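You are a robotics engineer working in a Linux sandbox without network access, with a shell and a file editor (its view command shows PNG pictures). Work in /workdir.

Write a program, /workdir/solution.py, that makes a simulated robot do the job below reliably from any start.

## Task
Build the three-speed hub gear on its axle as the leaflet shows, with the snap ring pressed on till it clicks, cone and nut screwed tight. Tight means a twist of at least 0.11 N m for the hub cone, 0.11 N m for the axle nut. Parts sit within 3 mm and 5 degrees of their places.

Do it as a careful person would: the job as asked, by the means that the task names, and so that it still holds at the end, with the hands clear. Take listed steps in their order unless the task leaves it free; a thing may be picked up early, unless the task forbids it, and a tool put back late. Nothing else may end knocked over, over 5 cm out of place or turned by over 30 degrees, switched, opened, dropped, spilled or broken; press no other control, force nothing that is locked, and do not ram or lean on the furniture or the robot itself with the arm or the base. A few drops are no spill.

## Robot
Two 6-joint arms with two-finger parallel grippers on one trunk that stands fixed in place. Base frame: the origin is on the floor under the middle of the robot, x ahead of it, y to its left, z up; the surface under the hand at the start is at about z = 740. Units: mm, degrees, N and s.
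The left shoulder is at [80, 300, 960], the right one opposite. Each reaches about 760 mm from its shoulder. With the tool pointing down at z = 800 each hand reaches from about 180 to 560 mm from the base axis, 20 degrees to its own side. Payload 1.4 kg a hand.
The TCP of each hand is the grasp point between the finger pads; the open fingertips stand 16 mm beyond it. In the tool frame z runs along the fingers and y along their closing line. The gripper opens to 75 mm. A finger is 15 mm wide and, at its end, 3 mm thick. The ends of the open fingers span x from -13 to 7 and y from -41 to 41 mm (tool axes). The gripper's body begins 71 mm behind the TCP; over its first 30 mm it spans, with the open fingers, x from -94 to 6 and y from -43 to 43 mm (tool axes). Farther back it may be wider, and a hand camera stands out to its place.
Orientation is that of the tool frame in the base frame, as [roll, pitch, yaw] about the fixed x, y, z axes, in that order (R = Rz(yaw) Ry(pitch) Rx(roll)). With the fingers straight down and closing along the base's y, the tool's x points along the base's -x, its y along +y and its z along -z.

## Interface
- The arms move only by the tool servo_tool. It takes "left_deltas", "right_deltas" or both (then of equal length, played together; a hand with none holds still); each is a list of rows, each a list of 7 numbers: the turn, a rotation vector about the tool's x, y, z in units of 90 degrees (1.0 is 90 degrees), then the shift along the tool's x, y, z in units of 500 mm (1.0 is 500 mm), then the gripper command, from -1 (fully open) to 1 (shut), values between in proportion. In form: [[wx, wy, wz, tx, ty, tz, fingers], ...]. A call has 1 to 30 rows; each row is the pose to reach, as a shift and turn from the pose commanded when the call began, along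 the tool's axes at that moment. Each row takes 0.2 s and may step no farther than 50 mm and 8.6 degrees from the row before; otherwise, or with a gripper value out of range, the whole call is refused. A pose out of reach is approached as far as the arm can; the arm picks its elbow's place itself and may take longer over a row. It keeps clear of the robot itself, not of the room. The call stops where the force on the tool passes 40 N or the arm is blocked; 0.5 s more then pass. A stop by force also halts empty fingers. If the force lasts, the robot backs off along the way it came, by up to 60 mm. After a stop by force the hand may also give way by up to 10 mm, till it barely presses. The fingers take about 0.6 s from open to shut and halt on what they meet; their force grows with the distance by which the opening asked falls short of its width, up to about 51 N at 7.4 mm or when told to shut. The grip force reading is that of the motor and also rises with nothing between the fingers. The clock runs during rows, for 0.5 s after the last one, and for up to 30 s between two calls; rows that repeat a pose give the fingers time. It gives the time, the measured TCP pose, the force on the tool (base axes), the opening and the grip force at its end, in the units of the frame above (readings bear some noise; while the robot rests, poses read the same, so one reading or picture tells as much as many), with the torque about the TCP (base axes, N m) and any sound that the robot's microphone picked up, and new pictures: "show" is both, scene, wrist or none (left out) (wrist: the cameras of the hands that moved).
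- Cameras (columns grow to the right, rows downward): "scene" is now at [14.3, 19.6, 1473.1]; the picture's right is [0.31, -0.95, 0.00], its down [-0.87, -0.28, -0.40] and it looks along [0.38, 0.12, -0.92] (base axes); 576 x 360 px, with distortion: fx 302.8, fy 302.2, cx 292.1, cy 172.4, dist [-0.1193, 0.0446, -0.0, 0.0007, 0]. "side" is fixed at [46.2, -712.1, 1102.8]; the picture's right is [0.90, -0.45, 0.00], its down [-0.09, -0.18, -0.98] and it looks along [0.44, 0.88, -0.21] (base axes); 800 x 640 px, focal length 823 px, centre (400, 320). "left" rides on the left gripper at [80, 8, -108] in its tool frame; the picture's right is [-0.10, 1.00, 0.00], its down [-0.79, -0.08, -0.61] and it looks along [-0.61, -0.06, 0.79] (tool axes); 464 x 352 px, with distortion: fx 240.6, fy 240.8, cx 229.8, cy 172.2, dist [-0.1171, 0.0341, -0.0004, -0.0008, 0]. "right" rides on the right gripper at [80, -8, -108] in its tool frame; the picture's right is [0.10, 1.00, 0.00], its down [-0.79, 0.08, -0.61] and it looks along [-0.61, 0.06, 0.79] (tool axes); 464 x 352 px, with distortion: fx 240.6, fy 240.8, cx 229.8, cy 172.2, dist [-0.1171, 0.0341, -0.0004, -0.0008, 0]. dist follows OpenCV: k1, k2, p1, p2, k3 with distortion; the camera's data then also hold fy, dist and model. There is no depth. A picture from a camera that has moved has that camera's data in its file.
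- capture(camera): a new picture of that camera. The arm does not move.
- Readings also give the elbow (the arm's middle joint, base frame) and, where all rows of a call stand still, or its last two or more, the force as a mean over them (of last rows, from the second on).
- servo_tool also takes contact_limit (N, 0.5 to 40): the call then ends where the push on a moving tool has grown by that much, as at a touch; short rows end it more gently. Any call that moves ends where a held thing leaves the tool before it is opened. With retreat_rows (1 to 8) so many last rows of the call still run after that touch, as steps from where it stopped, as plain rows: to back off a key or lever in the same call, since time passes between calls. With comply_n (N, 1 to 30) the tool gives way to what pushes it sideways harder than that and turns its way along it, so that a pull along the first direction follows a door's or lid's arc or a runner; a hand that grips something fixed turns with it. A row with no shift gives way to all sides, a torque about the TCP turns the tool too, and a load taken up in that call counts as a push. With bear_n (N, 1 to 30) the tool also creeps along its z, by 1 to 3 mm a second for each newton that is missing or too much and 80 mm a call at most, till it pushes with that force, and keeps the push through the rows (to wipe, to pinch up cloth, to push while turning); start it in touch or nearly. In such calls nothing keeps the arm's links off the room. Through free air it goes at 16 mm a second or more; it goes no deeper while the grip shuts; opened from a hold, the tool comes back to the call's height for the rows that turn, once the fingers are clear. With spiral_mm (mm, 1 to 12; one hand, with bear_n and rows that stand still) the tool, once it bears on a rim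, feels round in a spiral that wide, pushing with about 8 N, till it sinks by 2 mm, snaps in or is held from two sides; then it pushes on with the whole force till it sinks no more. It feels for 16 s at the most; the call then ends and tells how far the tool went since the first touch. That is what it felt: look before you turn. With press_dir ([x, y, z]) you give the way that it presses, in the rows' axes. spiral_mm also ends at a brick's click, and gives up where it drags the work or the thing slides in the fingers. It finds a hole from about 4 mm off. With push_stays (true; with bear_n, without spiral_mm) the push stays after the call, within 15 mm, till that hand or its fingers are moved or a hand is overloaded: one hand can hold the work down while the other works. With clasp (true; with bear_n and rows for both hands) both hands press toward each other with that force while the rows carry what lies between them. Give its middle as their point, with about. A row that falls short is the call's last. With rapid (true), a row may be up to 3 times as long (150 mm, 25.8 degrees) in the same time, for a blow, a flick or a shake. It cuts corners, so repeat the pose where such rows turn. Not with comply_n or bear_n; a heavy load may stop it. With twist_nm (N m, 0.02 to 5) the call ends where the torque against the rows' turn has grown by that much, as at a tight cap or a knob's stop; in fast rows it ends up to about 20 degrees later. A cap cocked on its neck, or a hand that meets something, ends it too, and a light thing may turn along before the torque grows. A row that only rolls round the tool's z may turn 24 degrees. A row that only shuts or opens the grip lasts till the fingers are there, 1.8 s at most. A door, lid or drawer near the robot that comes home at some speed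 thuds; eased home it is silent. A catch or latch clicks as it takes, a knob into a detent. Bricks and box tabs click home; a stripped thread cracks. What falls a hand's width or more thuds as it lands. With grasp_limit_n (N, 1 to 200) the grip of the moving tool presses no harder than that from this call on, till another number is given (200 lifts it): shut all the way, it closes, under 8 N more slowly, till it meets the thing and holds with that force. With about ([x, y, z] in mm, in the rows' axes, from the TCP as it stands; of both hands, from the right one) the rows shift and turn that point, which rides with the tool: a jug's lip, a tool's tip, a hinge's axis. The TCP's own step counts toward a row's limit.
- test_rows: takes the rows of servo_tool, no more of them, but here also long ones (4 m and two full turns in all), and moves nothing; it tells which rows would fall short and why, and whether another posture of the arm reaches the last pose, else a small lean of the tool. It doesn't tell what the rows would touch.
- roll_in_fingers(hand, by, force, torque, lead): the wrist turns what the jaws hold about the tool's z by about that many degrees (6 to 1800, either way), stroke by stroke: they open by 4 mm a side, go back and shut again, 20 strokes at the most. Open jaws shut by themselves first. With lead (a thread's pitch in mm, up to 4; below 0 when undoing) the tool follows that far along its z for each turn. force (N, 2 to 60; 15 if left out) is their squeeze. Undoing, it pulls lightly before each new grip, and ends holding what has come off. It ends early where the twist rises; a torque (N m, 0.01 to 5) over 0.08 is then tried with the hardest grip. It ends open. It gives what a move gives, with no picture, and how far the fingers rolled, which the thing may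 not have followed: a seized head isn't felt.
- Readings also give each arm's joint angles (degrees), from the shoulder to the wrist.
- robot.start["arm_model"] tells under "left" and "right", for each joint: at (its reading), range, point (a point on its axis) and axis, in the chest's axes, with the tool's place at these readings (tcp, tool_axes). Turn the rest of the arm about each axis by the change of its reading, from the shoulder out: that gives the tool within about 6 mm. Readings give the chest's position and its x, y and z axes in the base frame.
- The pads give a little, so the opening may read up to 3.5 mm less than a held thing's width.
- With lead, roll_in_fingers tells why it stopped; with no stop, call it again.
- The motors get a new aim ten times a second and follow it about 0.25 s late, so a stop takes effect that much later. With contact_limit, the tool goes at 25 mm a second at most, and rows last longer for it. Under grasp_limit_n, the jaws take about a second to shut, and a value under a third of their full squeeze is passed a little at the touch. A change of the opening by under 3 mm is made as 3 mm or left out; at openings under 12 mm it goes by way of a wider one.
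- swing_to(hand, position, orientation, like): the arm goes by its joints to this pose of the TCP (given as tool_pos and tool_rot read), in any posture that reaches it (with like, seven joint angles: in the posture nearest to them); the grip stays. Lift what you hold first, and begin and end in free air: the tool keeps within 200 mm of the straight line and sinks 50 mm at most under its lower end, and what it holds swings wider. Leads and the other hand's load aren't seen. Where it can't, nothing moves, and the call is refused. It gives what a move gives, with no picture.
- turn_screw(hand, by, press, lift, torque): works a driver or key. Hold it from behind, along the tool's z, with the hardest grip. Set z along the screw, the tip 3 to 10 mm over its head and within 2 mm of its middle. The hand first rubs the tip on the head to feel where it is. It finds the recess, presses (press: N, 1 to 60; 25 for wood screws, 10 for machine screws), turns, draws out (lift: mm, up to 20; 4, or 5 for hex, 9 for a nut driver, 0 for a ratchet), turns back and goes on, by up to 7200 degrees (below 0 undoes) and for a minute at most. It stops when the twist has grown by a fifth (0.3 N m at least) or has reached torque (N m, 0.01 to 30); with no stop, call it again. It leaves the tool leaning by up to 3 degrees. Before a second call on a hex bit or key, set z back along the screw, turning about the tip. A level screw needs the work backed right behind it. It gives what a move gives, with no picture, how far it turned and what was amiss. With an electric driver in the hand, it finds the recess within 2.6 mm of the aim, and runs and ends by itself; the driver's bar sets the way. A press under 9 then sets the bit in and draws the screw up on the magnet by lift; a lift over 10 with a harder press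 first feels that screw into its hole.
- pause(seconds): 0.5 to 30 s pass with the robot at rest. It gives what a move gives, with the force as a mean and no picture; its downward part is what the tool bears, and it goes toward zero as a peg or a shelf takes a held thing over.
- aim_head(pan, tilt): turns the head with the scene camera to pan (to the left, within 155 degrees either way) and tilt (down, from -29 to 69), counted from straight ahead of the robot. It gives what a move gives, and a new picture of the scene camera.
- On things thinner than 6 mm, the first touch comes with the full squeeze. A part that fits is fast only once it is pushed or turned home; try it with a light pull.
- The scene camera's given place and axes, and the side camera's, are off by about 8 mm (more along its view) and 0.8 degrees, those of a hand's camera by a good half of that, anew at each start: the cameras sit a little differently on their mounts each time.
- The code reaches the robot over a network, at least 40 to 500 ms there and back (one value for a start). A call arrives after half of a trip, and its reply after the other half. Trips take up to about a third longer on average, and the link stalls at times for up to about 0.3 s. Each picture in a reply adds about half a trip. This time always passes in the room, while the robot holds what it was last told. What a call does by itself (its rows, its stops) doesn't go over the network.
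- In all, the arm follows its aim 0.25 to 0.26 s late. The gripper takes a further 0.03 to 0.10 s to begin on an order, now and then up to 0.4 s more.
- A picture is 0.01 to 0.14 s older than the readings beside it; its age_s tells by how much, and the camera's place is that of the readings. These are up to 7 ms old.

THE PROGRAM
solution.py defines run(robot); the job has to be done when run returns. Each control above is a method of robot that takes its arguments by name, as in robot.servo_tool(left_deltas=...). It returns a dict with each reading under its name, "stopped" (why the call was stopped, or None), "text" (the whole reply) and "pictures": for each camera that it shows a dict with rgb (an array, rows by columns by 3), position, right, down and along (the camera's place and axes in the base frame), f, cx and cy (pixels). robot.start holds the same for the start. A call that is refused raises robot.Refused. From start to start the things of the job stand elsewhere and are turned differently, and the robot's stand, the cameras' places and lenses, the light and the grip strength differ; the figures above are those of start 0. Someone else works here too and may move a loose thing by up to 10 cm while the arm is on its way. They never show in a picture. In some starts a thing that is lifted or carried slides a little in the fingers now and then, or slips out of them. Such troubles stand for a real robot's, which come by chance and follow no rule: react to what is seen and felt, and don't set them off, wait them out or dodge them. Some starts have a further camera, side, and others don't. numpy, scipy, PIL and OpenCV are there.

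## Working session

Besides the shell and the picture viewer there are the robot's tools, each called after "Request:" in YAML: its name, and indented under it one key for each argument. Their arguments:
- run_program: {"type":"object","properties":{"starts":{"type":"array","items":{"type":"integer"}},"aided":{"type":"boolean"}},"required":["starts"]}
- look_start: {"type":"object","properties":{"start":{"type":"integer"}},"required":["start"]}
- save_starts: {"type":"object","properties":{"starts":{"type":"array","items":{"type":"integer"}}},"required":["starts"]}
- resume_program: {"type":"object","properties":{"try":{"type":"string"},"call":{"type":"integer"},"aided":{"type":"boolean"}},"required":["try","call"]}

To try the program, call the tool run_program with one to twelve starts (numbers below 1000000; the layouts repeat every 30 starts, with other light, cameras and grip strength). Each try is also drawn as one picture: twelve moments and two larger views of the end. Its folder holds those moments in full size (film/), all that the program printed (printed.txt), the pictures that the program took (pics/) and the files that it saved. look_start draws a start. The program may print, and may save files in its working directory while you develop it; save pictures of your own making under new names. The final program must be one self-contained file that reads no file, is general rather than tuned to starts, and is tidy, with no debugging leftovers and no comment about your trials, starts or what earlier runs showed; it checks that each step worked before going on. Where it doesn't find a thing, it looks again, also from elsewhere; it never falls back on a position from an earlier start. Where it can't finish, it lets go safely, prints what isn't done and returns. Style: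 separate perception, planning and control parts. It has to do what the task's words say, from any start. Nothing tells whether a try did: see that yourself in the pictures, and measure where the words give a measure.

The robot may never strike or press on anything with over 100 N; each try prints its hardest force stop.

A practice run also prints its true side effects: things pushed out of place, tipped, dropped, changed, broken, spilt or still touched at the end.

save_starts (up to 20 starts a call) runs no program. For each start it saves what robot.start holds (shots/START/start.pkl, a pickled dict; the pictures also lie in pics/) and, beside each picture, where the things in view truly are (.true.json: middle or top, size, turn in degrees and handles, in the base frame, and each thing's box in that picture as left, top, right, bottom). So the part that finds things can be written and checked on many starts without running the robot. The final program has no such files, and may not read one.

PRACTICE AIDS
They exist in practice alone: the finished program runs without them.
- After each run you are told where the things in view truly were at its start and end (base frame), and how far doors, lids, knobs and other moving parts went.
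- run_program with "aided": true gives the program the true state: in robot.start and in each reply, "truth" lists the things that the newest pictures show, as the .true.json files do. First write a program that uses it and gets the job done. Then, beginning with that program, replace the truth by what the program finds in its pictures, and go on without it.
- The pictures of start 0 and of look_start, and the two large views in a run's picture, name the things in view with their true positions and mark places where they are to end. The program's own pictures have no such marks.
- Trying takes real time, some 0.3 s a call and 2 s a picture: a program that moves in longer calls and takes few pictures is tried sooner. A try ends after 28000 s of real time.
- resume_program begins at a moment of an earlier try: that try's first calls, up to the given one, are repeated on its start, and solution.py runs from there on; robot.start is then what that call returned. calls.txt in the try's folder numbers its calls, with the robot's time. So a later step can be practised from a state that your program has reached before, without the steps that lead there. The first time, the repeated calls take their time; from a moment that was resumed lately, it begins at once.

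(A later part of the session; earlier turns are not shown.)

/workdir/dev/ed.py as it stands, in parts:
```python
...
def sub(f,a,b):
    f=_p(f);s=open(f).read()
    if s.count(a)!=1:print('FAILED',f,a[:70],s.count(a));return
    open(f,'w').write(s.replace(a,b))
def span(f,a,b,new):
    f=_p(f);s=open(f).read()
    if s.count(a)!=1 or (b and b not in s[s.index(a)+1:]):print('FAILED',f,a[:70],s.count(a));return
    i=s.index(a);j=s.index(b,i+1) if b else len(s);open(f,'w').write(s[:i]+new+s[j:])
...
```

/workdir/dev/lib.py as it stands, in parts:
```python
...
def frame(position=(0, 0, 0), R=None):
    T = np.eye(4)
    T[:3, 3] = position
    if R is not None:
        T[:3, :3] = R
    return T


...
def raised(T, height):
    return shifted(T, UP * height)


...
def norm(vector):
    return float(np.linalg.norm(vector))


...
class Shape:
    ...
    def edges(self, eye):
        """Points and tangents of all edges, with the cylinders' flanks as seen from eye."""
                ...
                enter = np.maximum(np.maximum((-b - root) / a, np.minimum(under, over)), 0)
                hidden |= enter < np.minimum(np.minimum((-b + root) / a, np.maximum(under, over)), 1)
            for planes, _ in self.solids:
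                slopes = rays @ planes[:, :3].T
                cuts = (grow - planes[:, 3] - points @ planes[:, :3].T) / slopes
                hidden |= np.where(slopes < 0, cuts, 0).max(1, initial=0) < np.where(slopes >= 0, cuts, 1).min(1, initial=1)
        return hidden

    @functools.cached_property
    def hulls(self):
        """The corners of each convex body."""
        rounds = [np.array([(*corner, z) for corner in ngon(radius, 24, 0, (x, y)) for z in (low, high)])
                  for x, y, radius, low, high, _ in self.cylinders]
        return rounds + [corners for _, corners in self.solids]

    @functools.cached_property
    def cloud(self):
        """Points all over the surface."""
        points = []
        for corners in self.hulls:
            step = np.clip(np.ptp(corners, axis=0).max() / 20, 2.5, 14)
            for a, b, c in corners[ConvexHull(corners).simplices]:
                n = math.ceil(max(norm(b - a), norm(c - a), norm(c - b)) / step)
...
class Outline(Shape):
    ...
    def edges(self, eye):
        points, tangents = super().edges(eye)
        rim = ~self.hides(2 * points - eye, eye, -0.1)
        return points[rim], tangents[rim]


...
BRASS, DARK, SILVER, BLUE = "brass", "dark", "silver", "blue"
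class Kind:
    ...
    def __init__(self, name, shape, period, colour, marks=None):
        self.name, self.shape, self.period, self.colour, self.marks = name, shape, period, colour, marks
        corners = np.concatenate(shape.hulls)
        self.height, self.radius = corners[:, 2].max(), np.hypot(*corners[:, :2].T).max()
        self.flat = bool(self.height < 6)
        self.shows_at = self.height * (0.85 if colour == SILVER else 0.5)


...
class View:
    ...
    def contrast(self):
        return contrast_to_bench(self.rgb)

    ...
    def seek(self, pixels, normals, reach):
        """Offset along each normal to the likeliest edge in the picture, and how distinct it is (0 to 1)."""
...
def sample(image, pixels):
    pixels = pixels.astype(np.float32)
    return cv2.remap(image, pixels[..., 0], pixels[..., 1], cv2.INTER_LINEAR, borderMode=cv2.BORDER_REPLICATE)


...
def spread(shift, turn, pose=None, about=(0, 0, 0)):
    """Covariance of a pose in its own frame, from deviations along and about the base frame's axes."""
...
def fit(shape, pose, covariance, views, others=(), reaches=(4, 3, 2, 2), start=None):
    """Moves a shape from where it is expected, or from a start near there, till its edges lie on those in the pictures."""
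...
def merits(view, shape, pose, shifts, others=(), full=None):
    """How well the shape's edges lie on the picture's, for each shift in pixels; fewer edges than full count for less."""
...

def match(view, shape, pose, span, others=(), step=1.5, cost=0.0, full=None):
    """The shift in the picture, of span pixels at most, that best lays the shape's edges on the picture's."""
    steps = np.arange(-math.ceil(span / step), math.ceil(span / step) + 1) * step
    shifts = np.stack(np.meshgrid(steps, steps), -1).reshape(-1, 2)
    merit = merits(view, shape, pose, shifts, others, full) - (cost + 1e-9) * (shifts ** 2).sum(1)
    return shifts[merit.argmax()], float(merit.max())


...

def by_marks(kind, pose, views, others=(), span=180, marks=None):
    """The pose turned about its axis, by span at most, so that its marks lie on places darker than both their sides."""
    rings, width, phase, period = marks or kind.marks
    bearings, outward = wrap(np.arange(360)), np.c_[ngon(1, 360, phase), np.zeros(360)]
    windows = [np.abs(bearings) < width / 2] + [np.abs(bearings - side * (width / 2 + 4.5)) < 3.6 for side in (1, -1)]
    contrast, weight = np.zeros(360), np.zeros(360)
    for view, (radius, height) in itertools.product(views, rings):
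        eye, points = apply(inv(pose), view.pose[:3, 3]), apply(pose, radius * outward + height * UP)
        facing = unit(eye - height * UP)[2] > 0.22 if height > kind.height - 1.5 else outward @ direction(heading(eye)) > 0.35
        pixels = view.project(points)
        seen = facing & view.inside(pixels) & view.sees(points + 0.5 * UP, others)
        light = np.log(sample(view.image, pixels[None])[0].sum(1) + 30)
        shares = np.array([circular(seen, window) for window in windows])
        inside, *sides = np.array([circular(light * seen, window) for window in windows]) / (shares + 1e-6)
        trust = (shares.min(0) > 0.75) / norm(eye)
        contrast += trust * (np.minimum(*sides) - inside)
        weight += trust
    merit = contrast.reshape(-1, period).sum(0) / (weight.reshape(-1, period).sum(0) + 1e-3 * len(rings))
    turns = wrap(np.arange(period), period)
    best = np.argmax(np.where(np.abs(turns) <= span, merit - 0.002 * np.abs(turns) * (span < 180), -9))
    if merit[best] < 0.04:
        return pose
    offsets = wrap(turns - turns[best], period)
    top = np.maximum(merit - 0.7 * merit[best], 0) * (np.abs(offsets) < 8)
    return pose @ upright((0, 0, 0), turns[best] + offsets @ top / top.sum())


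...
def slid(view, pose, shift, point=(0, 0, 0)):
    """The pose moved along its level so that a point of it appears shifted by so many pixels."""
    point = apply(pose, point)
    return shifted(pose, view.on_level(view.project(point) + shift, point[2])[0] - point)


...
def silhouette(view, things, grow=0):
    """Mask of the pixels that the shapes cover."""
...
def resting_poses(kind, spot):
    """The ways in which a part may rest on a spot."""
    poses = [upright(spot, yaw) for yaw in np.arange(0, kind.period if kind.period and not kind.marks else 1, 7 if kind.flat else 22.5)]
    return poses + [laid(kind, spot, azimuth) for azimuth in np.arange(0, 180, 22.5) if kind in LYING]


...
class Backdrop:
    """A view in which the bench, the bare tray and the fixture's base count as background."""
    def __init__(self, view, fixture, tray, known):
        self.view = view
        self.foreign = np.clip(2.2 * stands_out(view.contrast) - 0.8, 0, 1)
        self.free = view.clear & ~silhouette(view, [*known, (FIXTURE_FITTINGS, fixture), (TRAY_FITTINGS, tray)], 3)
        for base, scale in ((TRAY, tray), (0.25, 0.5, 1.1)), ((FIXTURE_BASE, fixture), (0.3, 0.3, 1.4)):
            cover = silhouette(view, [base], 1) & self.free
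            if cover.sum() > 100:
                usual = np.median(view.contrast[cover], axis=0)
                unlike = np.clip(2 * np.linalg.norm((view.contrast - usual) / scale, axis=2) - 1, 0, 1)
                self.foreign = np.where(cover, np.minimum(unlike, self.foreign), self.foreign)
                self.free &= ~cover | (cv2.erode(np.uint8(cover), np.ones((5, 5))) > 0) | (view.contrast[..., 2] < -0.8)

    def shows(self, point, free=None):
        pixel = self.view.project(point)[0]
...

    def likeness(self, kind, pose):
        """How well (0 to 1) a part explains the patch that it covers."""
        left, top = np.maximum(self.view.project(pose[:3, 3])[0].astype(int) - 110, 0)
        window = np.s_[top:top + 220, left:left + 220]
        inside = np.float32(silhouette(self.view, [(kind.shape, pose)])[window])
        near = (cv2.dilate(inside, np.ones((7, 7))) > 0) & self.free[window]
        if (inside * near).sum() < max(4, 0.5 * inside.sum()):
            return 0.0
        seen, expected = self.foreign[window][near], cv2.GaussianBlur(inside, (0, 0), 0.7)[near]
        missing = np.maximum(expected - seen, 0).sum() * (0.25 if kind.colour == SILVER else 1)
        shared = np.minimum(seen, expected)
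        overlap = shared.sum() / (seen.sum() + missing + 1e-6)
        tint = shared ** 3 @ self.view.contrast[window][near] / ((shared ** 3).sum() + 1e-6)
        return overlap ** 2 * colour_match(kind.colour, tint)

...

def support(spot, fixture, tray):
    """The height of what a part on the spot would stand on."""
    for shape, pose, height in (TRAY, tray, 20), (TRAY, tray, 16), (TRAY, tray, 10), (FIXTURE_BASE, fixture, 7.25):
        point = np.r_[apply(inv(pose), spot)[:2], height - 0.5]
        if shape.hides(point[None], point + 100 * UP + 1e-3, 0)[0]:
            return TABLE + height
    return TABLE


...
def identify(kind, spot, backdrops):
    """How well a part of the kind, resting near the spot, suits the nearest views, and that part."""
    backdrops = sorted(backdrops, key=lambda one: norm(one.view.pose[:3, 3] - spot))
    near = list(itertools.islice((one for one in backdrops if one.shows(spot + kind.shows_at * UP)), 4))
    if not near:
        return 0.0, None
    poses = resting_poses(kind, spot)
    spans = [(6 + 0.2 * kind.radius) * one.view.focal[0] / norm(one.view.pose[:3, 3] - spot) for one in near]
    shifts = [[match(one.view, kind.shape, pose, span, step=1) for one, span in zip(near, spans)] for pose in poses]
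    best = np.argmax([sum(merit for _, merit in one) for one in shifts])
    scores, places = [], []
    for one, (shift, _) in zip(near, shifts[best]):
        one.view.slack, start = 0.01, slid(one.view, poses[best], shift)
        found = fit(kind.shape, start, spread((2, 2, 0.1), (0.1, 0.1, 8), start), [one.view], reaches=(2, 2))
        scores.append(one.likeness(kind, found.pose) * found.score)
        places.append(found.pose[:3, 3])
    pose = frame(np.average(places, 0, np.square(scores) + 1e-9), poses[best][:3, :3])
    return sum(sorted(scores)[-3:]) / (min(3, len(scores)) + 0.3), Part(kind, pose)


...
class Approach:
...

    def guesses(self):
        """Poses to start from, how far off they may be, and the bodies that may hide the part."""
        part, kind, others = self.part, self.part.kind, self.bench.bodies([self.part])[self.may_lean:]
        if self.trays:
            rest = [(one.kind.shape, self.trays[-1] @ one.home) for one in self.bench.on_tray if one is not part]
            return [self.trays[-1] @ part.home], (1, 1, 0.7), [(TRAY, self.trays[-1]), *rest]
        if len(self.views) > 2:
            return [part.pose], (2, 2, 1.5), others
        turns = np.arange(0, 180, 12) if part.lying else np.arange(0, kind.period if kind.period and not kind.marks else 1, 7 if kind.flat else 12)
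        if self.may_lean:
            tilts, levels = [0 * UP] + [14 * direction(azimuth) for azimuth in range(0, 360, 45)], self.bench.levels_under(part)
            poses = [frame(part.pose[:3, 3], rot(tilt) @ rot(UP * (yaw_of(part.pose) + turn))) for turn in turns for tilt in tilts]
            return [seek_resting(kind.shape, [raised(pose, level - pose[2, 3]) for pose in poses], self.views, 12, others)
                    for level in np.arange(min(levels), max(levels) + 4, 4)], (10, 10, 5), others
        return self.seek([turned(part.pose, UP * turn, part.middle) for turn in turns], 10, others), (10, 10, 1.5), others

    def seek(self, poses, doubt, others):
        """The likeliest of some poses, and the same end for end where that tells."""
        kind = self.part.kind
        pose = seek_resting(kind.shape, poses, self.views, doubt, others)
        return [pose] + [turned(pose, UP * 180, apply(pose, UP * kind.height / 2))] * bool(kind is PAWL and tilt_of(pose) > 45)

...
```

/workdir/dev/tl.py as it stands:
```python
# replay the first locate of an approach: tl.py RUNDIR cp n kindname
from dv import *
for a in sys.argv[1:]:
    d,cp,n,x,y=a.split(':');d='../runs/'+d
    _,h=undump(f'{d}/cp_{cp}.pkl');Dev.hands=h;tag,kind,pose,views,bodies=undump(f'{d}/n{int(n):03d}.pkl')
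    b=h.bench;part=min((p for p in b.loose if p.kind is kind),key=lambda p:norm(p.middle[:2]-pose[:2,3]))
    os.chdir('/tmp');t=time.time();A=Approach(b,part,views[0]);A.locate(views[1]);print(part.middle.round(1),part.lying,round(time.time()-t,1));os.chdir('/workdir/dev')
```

View /workdir/pics/a.png

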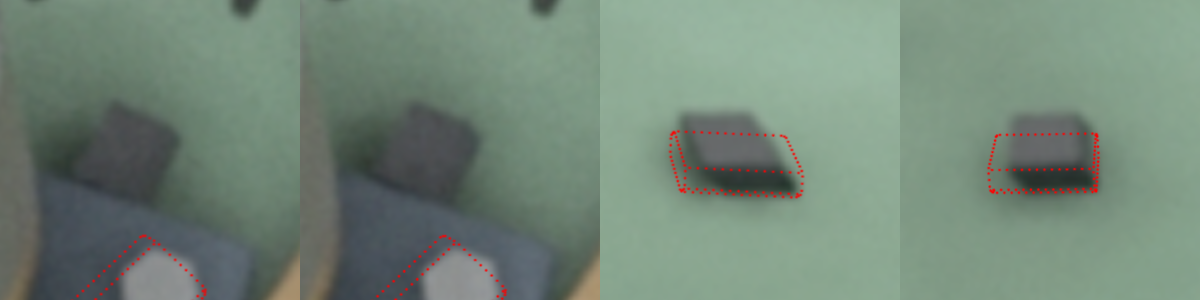

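```bash
cd /workdir/dev; sed -n 1,110p ../src/40_vision.py
```

```text
# ---------------------------------------------------------------------------
# Perception: fitting models to pictures
# ---------------------------------------------------------------------------

class View:
    """A picture with its lens, the camera's pose and the robot's own parts that stand in it."""

    def __init__(self, picture, pose, blockers=()):
        self.picture, self.rgb = picture, picture["rgb"]
        self.focal = np.array([picture["f"], picture.get("fy", picture["f"])])
        self.centre = np.array([picture["cx"], picture["cy"]])
        self.distortion = np.array(picture.get("dist", [0] * 5), float)
        self.pose = pose
        self.blockers = list(blockers)
        self.slack = 1.0
        self.novelty = self.attention = None

    def image(self):
        """The picture with its noise smoothed and its shadows lifted."""
        return cv2.GaussianBlur(255 * (self.rgb.astype(np.float32) / 255) ** 0.8, (0, 0), 0.6)

    def slopes(self):
        return [cv2.Sobel(self.image, -1, dx, 1 - dx) / 8 * (1 if self.attention is None else self.attention[..., None]) for dx in (1, 0)]

    def contrast(self):
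        return contrast_to_bench(self.rgb)

    def clear(self):
        """The pixels that no part of the robot covers."""
        return ~silhouette(self, self.blockers, 3)

    def attend(self, earlier, bodies):
        """Heeds only the bodies and what has come into the picture since an earlier one from the same place."""
        kernel, now, before = np.ones((3, 3)), np.log(self.image + 25), np.log(earlier.image + 25)
        change = np.maximum(now - cv2.dilate(before, kernel), cv2.erode(before, kernel) - now).max(2)
        self.novelty = np.where(earlier.clear, cv2.morphologyEx(np.clip(change / 0.1 - 0.6, 0, 1), cv2.MORPH_CLOSE, kernel), 0.5)
        heeded = np.maximum(cv2.dilate(np.maximum(self.novelty, ~earlier.clear), np.ones((5, 5))), silhouette(self, bodies, 5))
        self.attention = cv2.blur(np.float32(np.maximum(heeded, 0.15)), (3, 3))

    def pixels(self, points):
        """Pixels of points given in the camera's frame."""
        depth = np.maximum(points[:, 2], 1)
        x, y = np.clip(points[:, 0] / depth, -3, 3), np.clip(points[:, 1] / depth, -3, 3)
        r2 = x * x + y * y
        k1, k2, p1, p2, k3 = self.distortion
        gain = 1 + r2 * (k1 + r2 * (k2 + r2 * k3))
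        return np.c_[x * gain + 2 * p1 * x * y + p2 * (r2 + 2 * x * x),
                     y * gain + p1 * (r2 + 2 * y * y) + 2 * p2 * x * y] * self.focal + self.centre

    def project(self, points):
        return self.pixels(apply(inv(self.pose), np.reshape(points, (-1, 3))))

    def on_level(self, pixels, z):
        """Where the rays through the pixels meet the level z."""
        lens = np.array([[self.focal[0], 0, self.centre[0]], [0, self.focal[1], self.centre[1]], [0, 0, 1]])
        flat = cv2.undistortPoints(np.reshape(pixels, (-1, 1, 2)).astype(float), lens, self.distortion)[:, 0]
        rays = np.c_[flat, np.ones(len(flat))] @ self.pose[:3, :3].T
        return self.pose[:3, 3] + rays * ((z - self.pose[2, 3]) / np.minimum(rays[:, 2:], -1e-3))

    def inside(self, pixels, border=3):
        return ((pixels > border) & (pixels < np.array(self.rgb.shape[1::-1]) - 1 - border)).all(-1)

    def sees(self, points, others, owner=None):
        """Which of the points neither the other bodies nor the hands hide."""
        free = np.ones(len(points), bool)
        for shape, pose in (*others, *(blocker for blocker in self.blockers if blocker[0] is not owner)):
            into = inv(pose)
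            free[free] = ~shape.hides(apply(into, points[free]), apply(into, self.pose[:3, 3]), 0.4)
        return free

    def edges(self, shape, pose, others=()):
        """The shape's visible edge samples: points, pixels, image normals and weights."""
        to_camera = inv(self.pose) @ pose
        eye = inv(to_camera)[:3, 3]
        points, tangents = shape.edges(eye)
        seen = apply(to_camera, points)
        pixels = self.pixels(seen)
        keep = self.inside(pixels) & (seen[:, 2] > 20) & ~shape.hides(points, eye, -0.2)
        keep[keep] = self.sees(apply(pose, points[keep]), others, shape)
        points, pixels = points[keep], pixels[keep]
        along = self.pixels(apply(to_camera, points + 0.5 * tangents[keep])) - pixels
        length = np.linalg.norm(along, axis=1) + 1e-9
        normals = np.c_[-along[:, 1], along[:, 0]] / length[:, None]
        return points, pixels, normals, np.minimum(1, length * shape.spacing)

    def seek(self, pixels, normals, reach):
        """Offset along each normal to the likeliest edge in the picture, and how distinct it is (0 to 1)."""
        steps = np.arange(-reach - 1.5, reach + 1.51, 0.5)
        lines = pixels[:, None] + steps[None, :, None] * normals[:, None]
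        across = np.c_[normals[:, 1], -normals[:, 0]][:, None]
        profile = sum(sample(self.image, lines + side * across) for side in (-0.8, 0, 0.8)) / 3
        slope = cv2.blur(np.linalg.norm(profile[:, 2:] - profile[:, :-2], axis=2), (3, 1))
        if self.attention is not None:
            slope *= sample(self.attention, lines[:, 1:-1])
        left, middle, right, steps = slope[:, :-2], slope[:, 1:-1], slope[:, 2:], steps[2:-2]
        merit = np.sqrt(middle) * ((middle >= left) & (middle > right)) * np.exp(-(steps / reach) ** 2)
        best = np.arange(len(pixels)), merit.argmax(1)
        bend = np.minimum(left[best] - 2 * middle[best] + right[best], -1e-6)
        offsets = steps[best[1]] + np.clip(0.25 * (left[best] - right[best]) / bend, -0.5, 0.5)
        return offsets, np.clip((middle[best] - 3) / 8, 0, 1) * (merit[best] > 0)

    def gradients(self, pose, points, normals):
        """How far edge samples move along their normals when the shape shifts and turns in its own frame."""
        to_camera = inv(self.pose) @ pose
        seen = apply(to_camera, points)
        pixels = self.pixels(seen)
```

```bash
cd /workdir/dev; cp lib.py /tmp/lib_old.py; cat > /tmp/e.py <<'EOF'
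from ed import *
span('40_vision.py','def match(view','def by_marks(','''def pixel_grid(span, step):
    steps = np.arange(-math.ceil(span / step), math.ceil(span / step) + 1) * step
    return np.stack(np.meshgrid(steps, steps), -1).reshape(-1, 2)


def match(view, shape, pose, span, others=(), step=1.5, cost=0.0):
    """The shift in the picture, of span pixels at most, that best lays the shape's edges on the picture's."""
    shifts = pixel_grid(span, step)
    merit = merits(view, shape, pose, shifts, others) - (cost + 1e-9) * (shifts ** 2).sum(1)
    return shifts[merit.argmax()], float(merit.max())


''')
sub('48_survey.py','''    def likeness(self, kind, pose):''','''    def covers(self, kind, pose, shifts):
        """For each shift in pixels, how much (about 1 at best) of a foreign patch a part covers, less the plain ground."""
        pixels = np.argwhere(silhouette(self.view, [(kind.shape, pose)]))[:, ::-1]
        if not len(pixels) or kind.colour == SILVER:
            return np.zeros(len(shifts))
        area = 2 * kind.radius * max(kind.height, 1.3 * kind.radius) * self.view.scale(pose) ** 2
        return sample(self.gain, pixels[::1 + len(pixels) // 200] + shifts[:, None]).mean(1) * len(pixels) / area

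    def match(self, kind, pose, doubt, others=(), step=1.5):
        """The pose slid along its level, by doubt at most, to where the edges and the colours suit it best, and its merit."""
        shifts, full = pixel_grid(doubt * self.view.scale(pose), step), 0.25 * kind.edge_count * min(1, self.view.scale(pose))
        merit = merits(self.view, kind.shape, pose, shifts, others, full) + 0.12 + COVER * self.covers(kind, pose, shifts)
        return slid(self.view, pose, shifts[merit.argmax()]), merit.max()

    def likeness(self, kind, pose):''')
sub('48_survey.py','''(view.contrast[..., 2] < -0.8)
''','''(view.contrast[..., 2] < -0.8)
        self.gain = np.float32((2 * self.foreign - 1) * self.free)
''')
sub('48_survey.py','''def support(spot''','''COVER = 0.5


def seek_resting(kind, poses, backdrops, doubt, others=(), step=1.5):
    """Slides each of the poses into place in each view; gives the places and merits of the one that suits best."""
    return max(([one.match(kind, pose, doubt, others, step) for one in backdrops] for pose in poses), key=lambda found: sum(merit for _, merit in found))


def support(spot''')
span('48_survey.py','    poses = resting_poses(kind, spot)\n    spans','    return sum(sorted(scores)','''    scores, places = [], []
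    for one, (start, _) in zip(near, seek_resting(kind, resting_poses(kind, spot), near, 6 + 0.2 * kind.radius, step=1)):
        one.view.slack = 0.01
        found = fit(kind.shape, start, spread((2, 2, 0.1), (0.1, 0.1, 8), start), [one.view], reaches=(2, 2))
        scores.append(one.likeness(kind, found.pose) * found.score)
        places.append(found.pose[:3, 3])
    pose = frame(np.average(places, 0, np.square(scores) + 1e-9), start[:3, :3])
''')
sub('40_vision.py','''    def on_level(self''','''    def scale(self, pose):
        """Pixels to the millimetre at a pose."""
        return self.focal[0] / norm(pose[:3, 3] - self.pose[:3, 3])

    def on_level(self''')
sub('34_parts.py','''        self.flat = bool(self.height < 6)
''','''        self.flat, self.edge_count = bool(self.height < 6), len(shape.edges(np.array([200, 0, 0]))[0])
''')
sub('49_gauging.py','''            return [seek_resting(kind.shape, [raised(pose, level - pose[2, 3]) for pose in poses], self.views, 12, others)
                    for level in np.arange(min(levels), max(levels) + 4, 4)], (10, 10, 5), others''','''            return [start for level in np.arange(min(levels), max(levels) + 4, 4)
                    for start in self.seek([raised(pose, level - pose[2, 3]) for pose in poses], 12, others)], (10, 10, 5), others''')
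sub('49_gauging.py','''        pose = seek_resting(kind.shape, poses, self.views, doubt, others)
''','''        places, merit = zip(*seek_resting(kind, poses, self.backdrops, doubt, others))
        pose = np.average(places, 0, np.maximum(merit, 0.01) ** 4)
''')
sub('49_gauging.py','''    def guesses(self):''','''    @functools.cached_property
    def backdrops(self):
        bench = self.bench
        known = [one.body for one in bench.on_tray + bench.loose + bench.built[1:] if one is not self.part]
        return [Backdrop(view, bench.fixture, bench.tray, known) for view in self.views]

    def guesses(self):''')
EOF
./py /tmp/e.py; cd ..; ./build.py x1.py; cd dev; python lint.py ../solution.py; ./py tl.py 064_start146:setback885:92:0:0 064_start146:setback978:93:0:0 064_start146:setback1071:94:0:0 064_start120:setback863:84:0:0 064_start120:setback1140:102:0:0 064_start148:setback1092:115:0:0; cat t24.py
```

```text
undefined set()
unused ['persistent_id', 'reducer_override', 'persistent_load']
self-calls []
   c0 nearby 0.4 0.4 88.6 90.1
[1 c0] locate pawl 0.39 [ 40.1 -15.2   2.4] tilt [  1.5 -57.3] yaw 1.5
[ 492.3 -142.8  742.5] True 3.9
   c0 nearby 0.3 0.3 105.0 90.1
[2 c0] locate pawl 0.33 [ 41.2 -17.    2.5] tilt [ -3.  -57.2] yaw -3.0
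[ 492.3 -142.8  742.5] True 4.0
   c0 nearby 0.4 0.4 108.2 90.1
[3 c0] locate pawl 0.39 [ 41.2 -16.7   2.2] tilt [  0.8 -57.3] yaw 0.8
[ 492.3 -142.8  742.5] True 3.8
   c0 nearby 0.4 0.7 122.5 90.1
[4 c0] locate pawl 0.67 [ -9.4 114.4   3.1] tilt [39.1 41.9] yaw 137.0
[454.4 195.  743.1] True 4.4
   c0 nearby 0.3 0.7 113.9 90.1
[5 c0] locate pawl 0.67 [ -3.9 116.7   2.2] tilt [ 55.9 -12.7] yaw 77.2
[461.9 190.5 742.2] True 4.6
   c0 nearby 0.3 0.7 112.2 90.1
[6 c0] locate pawl 0.68 [ 38.5 106.9   2.7] tilt [57.3 -2.1] yaw 87.9
[453.8 130.3 742.7] True 4.6
# stock-taking on saved surveys: t24.py RUNDIR...
from dv import *
import lib
for d in sys.argv[1:]:
    n=int(d.split('start')[1]);f=f'/tmp/s{n}.pkl'
    if not os.path.exists(f):
        views,close,cal=undump(f'../runs/{d}/survey.pkl');refine(cal,close);dump((views,close,cal),f)
    views,close,cal=undump(f);b=Bench(cal);V=[v.update() for v in views+close];t=time.time()
    G=find_parts(V,b.missing,b.fixture,b.tray,[p.body for p in b.on_tray]);lib.note=lambda *a:0
    C=choose_parts(G,b.missing);S={id(p):s for s,p in G}
    T=[t for t in truth(n%30) if t['name'] in {k.name for k in b.missing}]
    off=np.median([min((p.middle-t['centre'] for p in C if p.kind.name==t['name']),key=norm,default=np.zeros(3)) for t in T],0)
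    bad=[t['name'] for t in T if not any(p.kind.name==t['name'] and norm(p.middle-off-t['centre'])<22 and p.lying==(t['tilt']>45) for p in C)]
    rest=[(s,p) for s,p in G if all(norm((p.middle-q.middle)[:2])>0.7*(p.kind.radius+q.kind.radius) for q in C)]
    print(n,len(C),'BAD' if bad else '',bad,'low',[f'{p.kind.name.split()[-1]}:{S[id(p)]:.2f}' for p in C[-3:]],'false',[f'{p.kind.name.split()[-1]}:{s:.2f}' for s,p in sorted(rest,key=lambda g:-g[0])[:2]],round(time.time()-t),flush=True)
```

```bash
cd /workdir; wc -l src/*; ls runs | tail -20
```

```text
    14 src/00_head.py
   122 src/10_geometry.py
    83 src/20_kinematics.py
   125 src/30_shapes.py
    57 src/32_models.py
   109 src/34_parts.py
    49 src/36_leaflet.py
   289 src/40_vision.py
    46 src/42_colour.py
   129 src/45_calibration.py
   132 src/47_finding.py
   339 src/48_survey.py
   222 src/49_gauging.py
   399 src/50_planning.py
   200 src/60_arm.py
   531 src/70_handling.py
    99 src/80_job.py
  2945 total
061_start115
061_start116
061_start118
061_start131
061_start69
061_start90
061_start97
061_start98
062_start116
063_start0
064_start120
064_start123
064_start127
064_start128
064_start129
064_start146
064_start147
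064_start148
065_start127
065_start147
```

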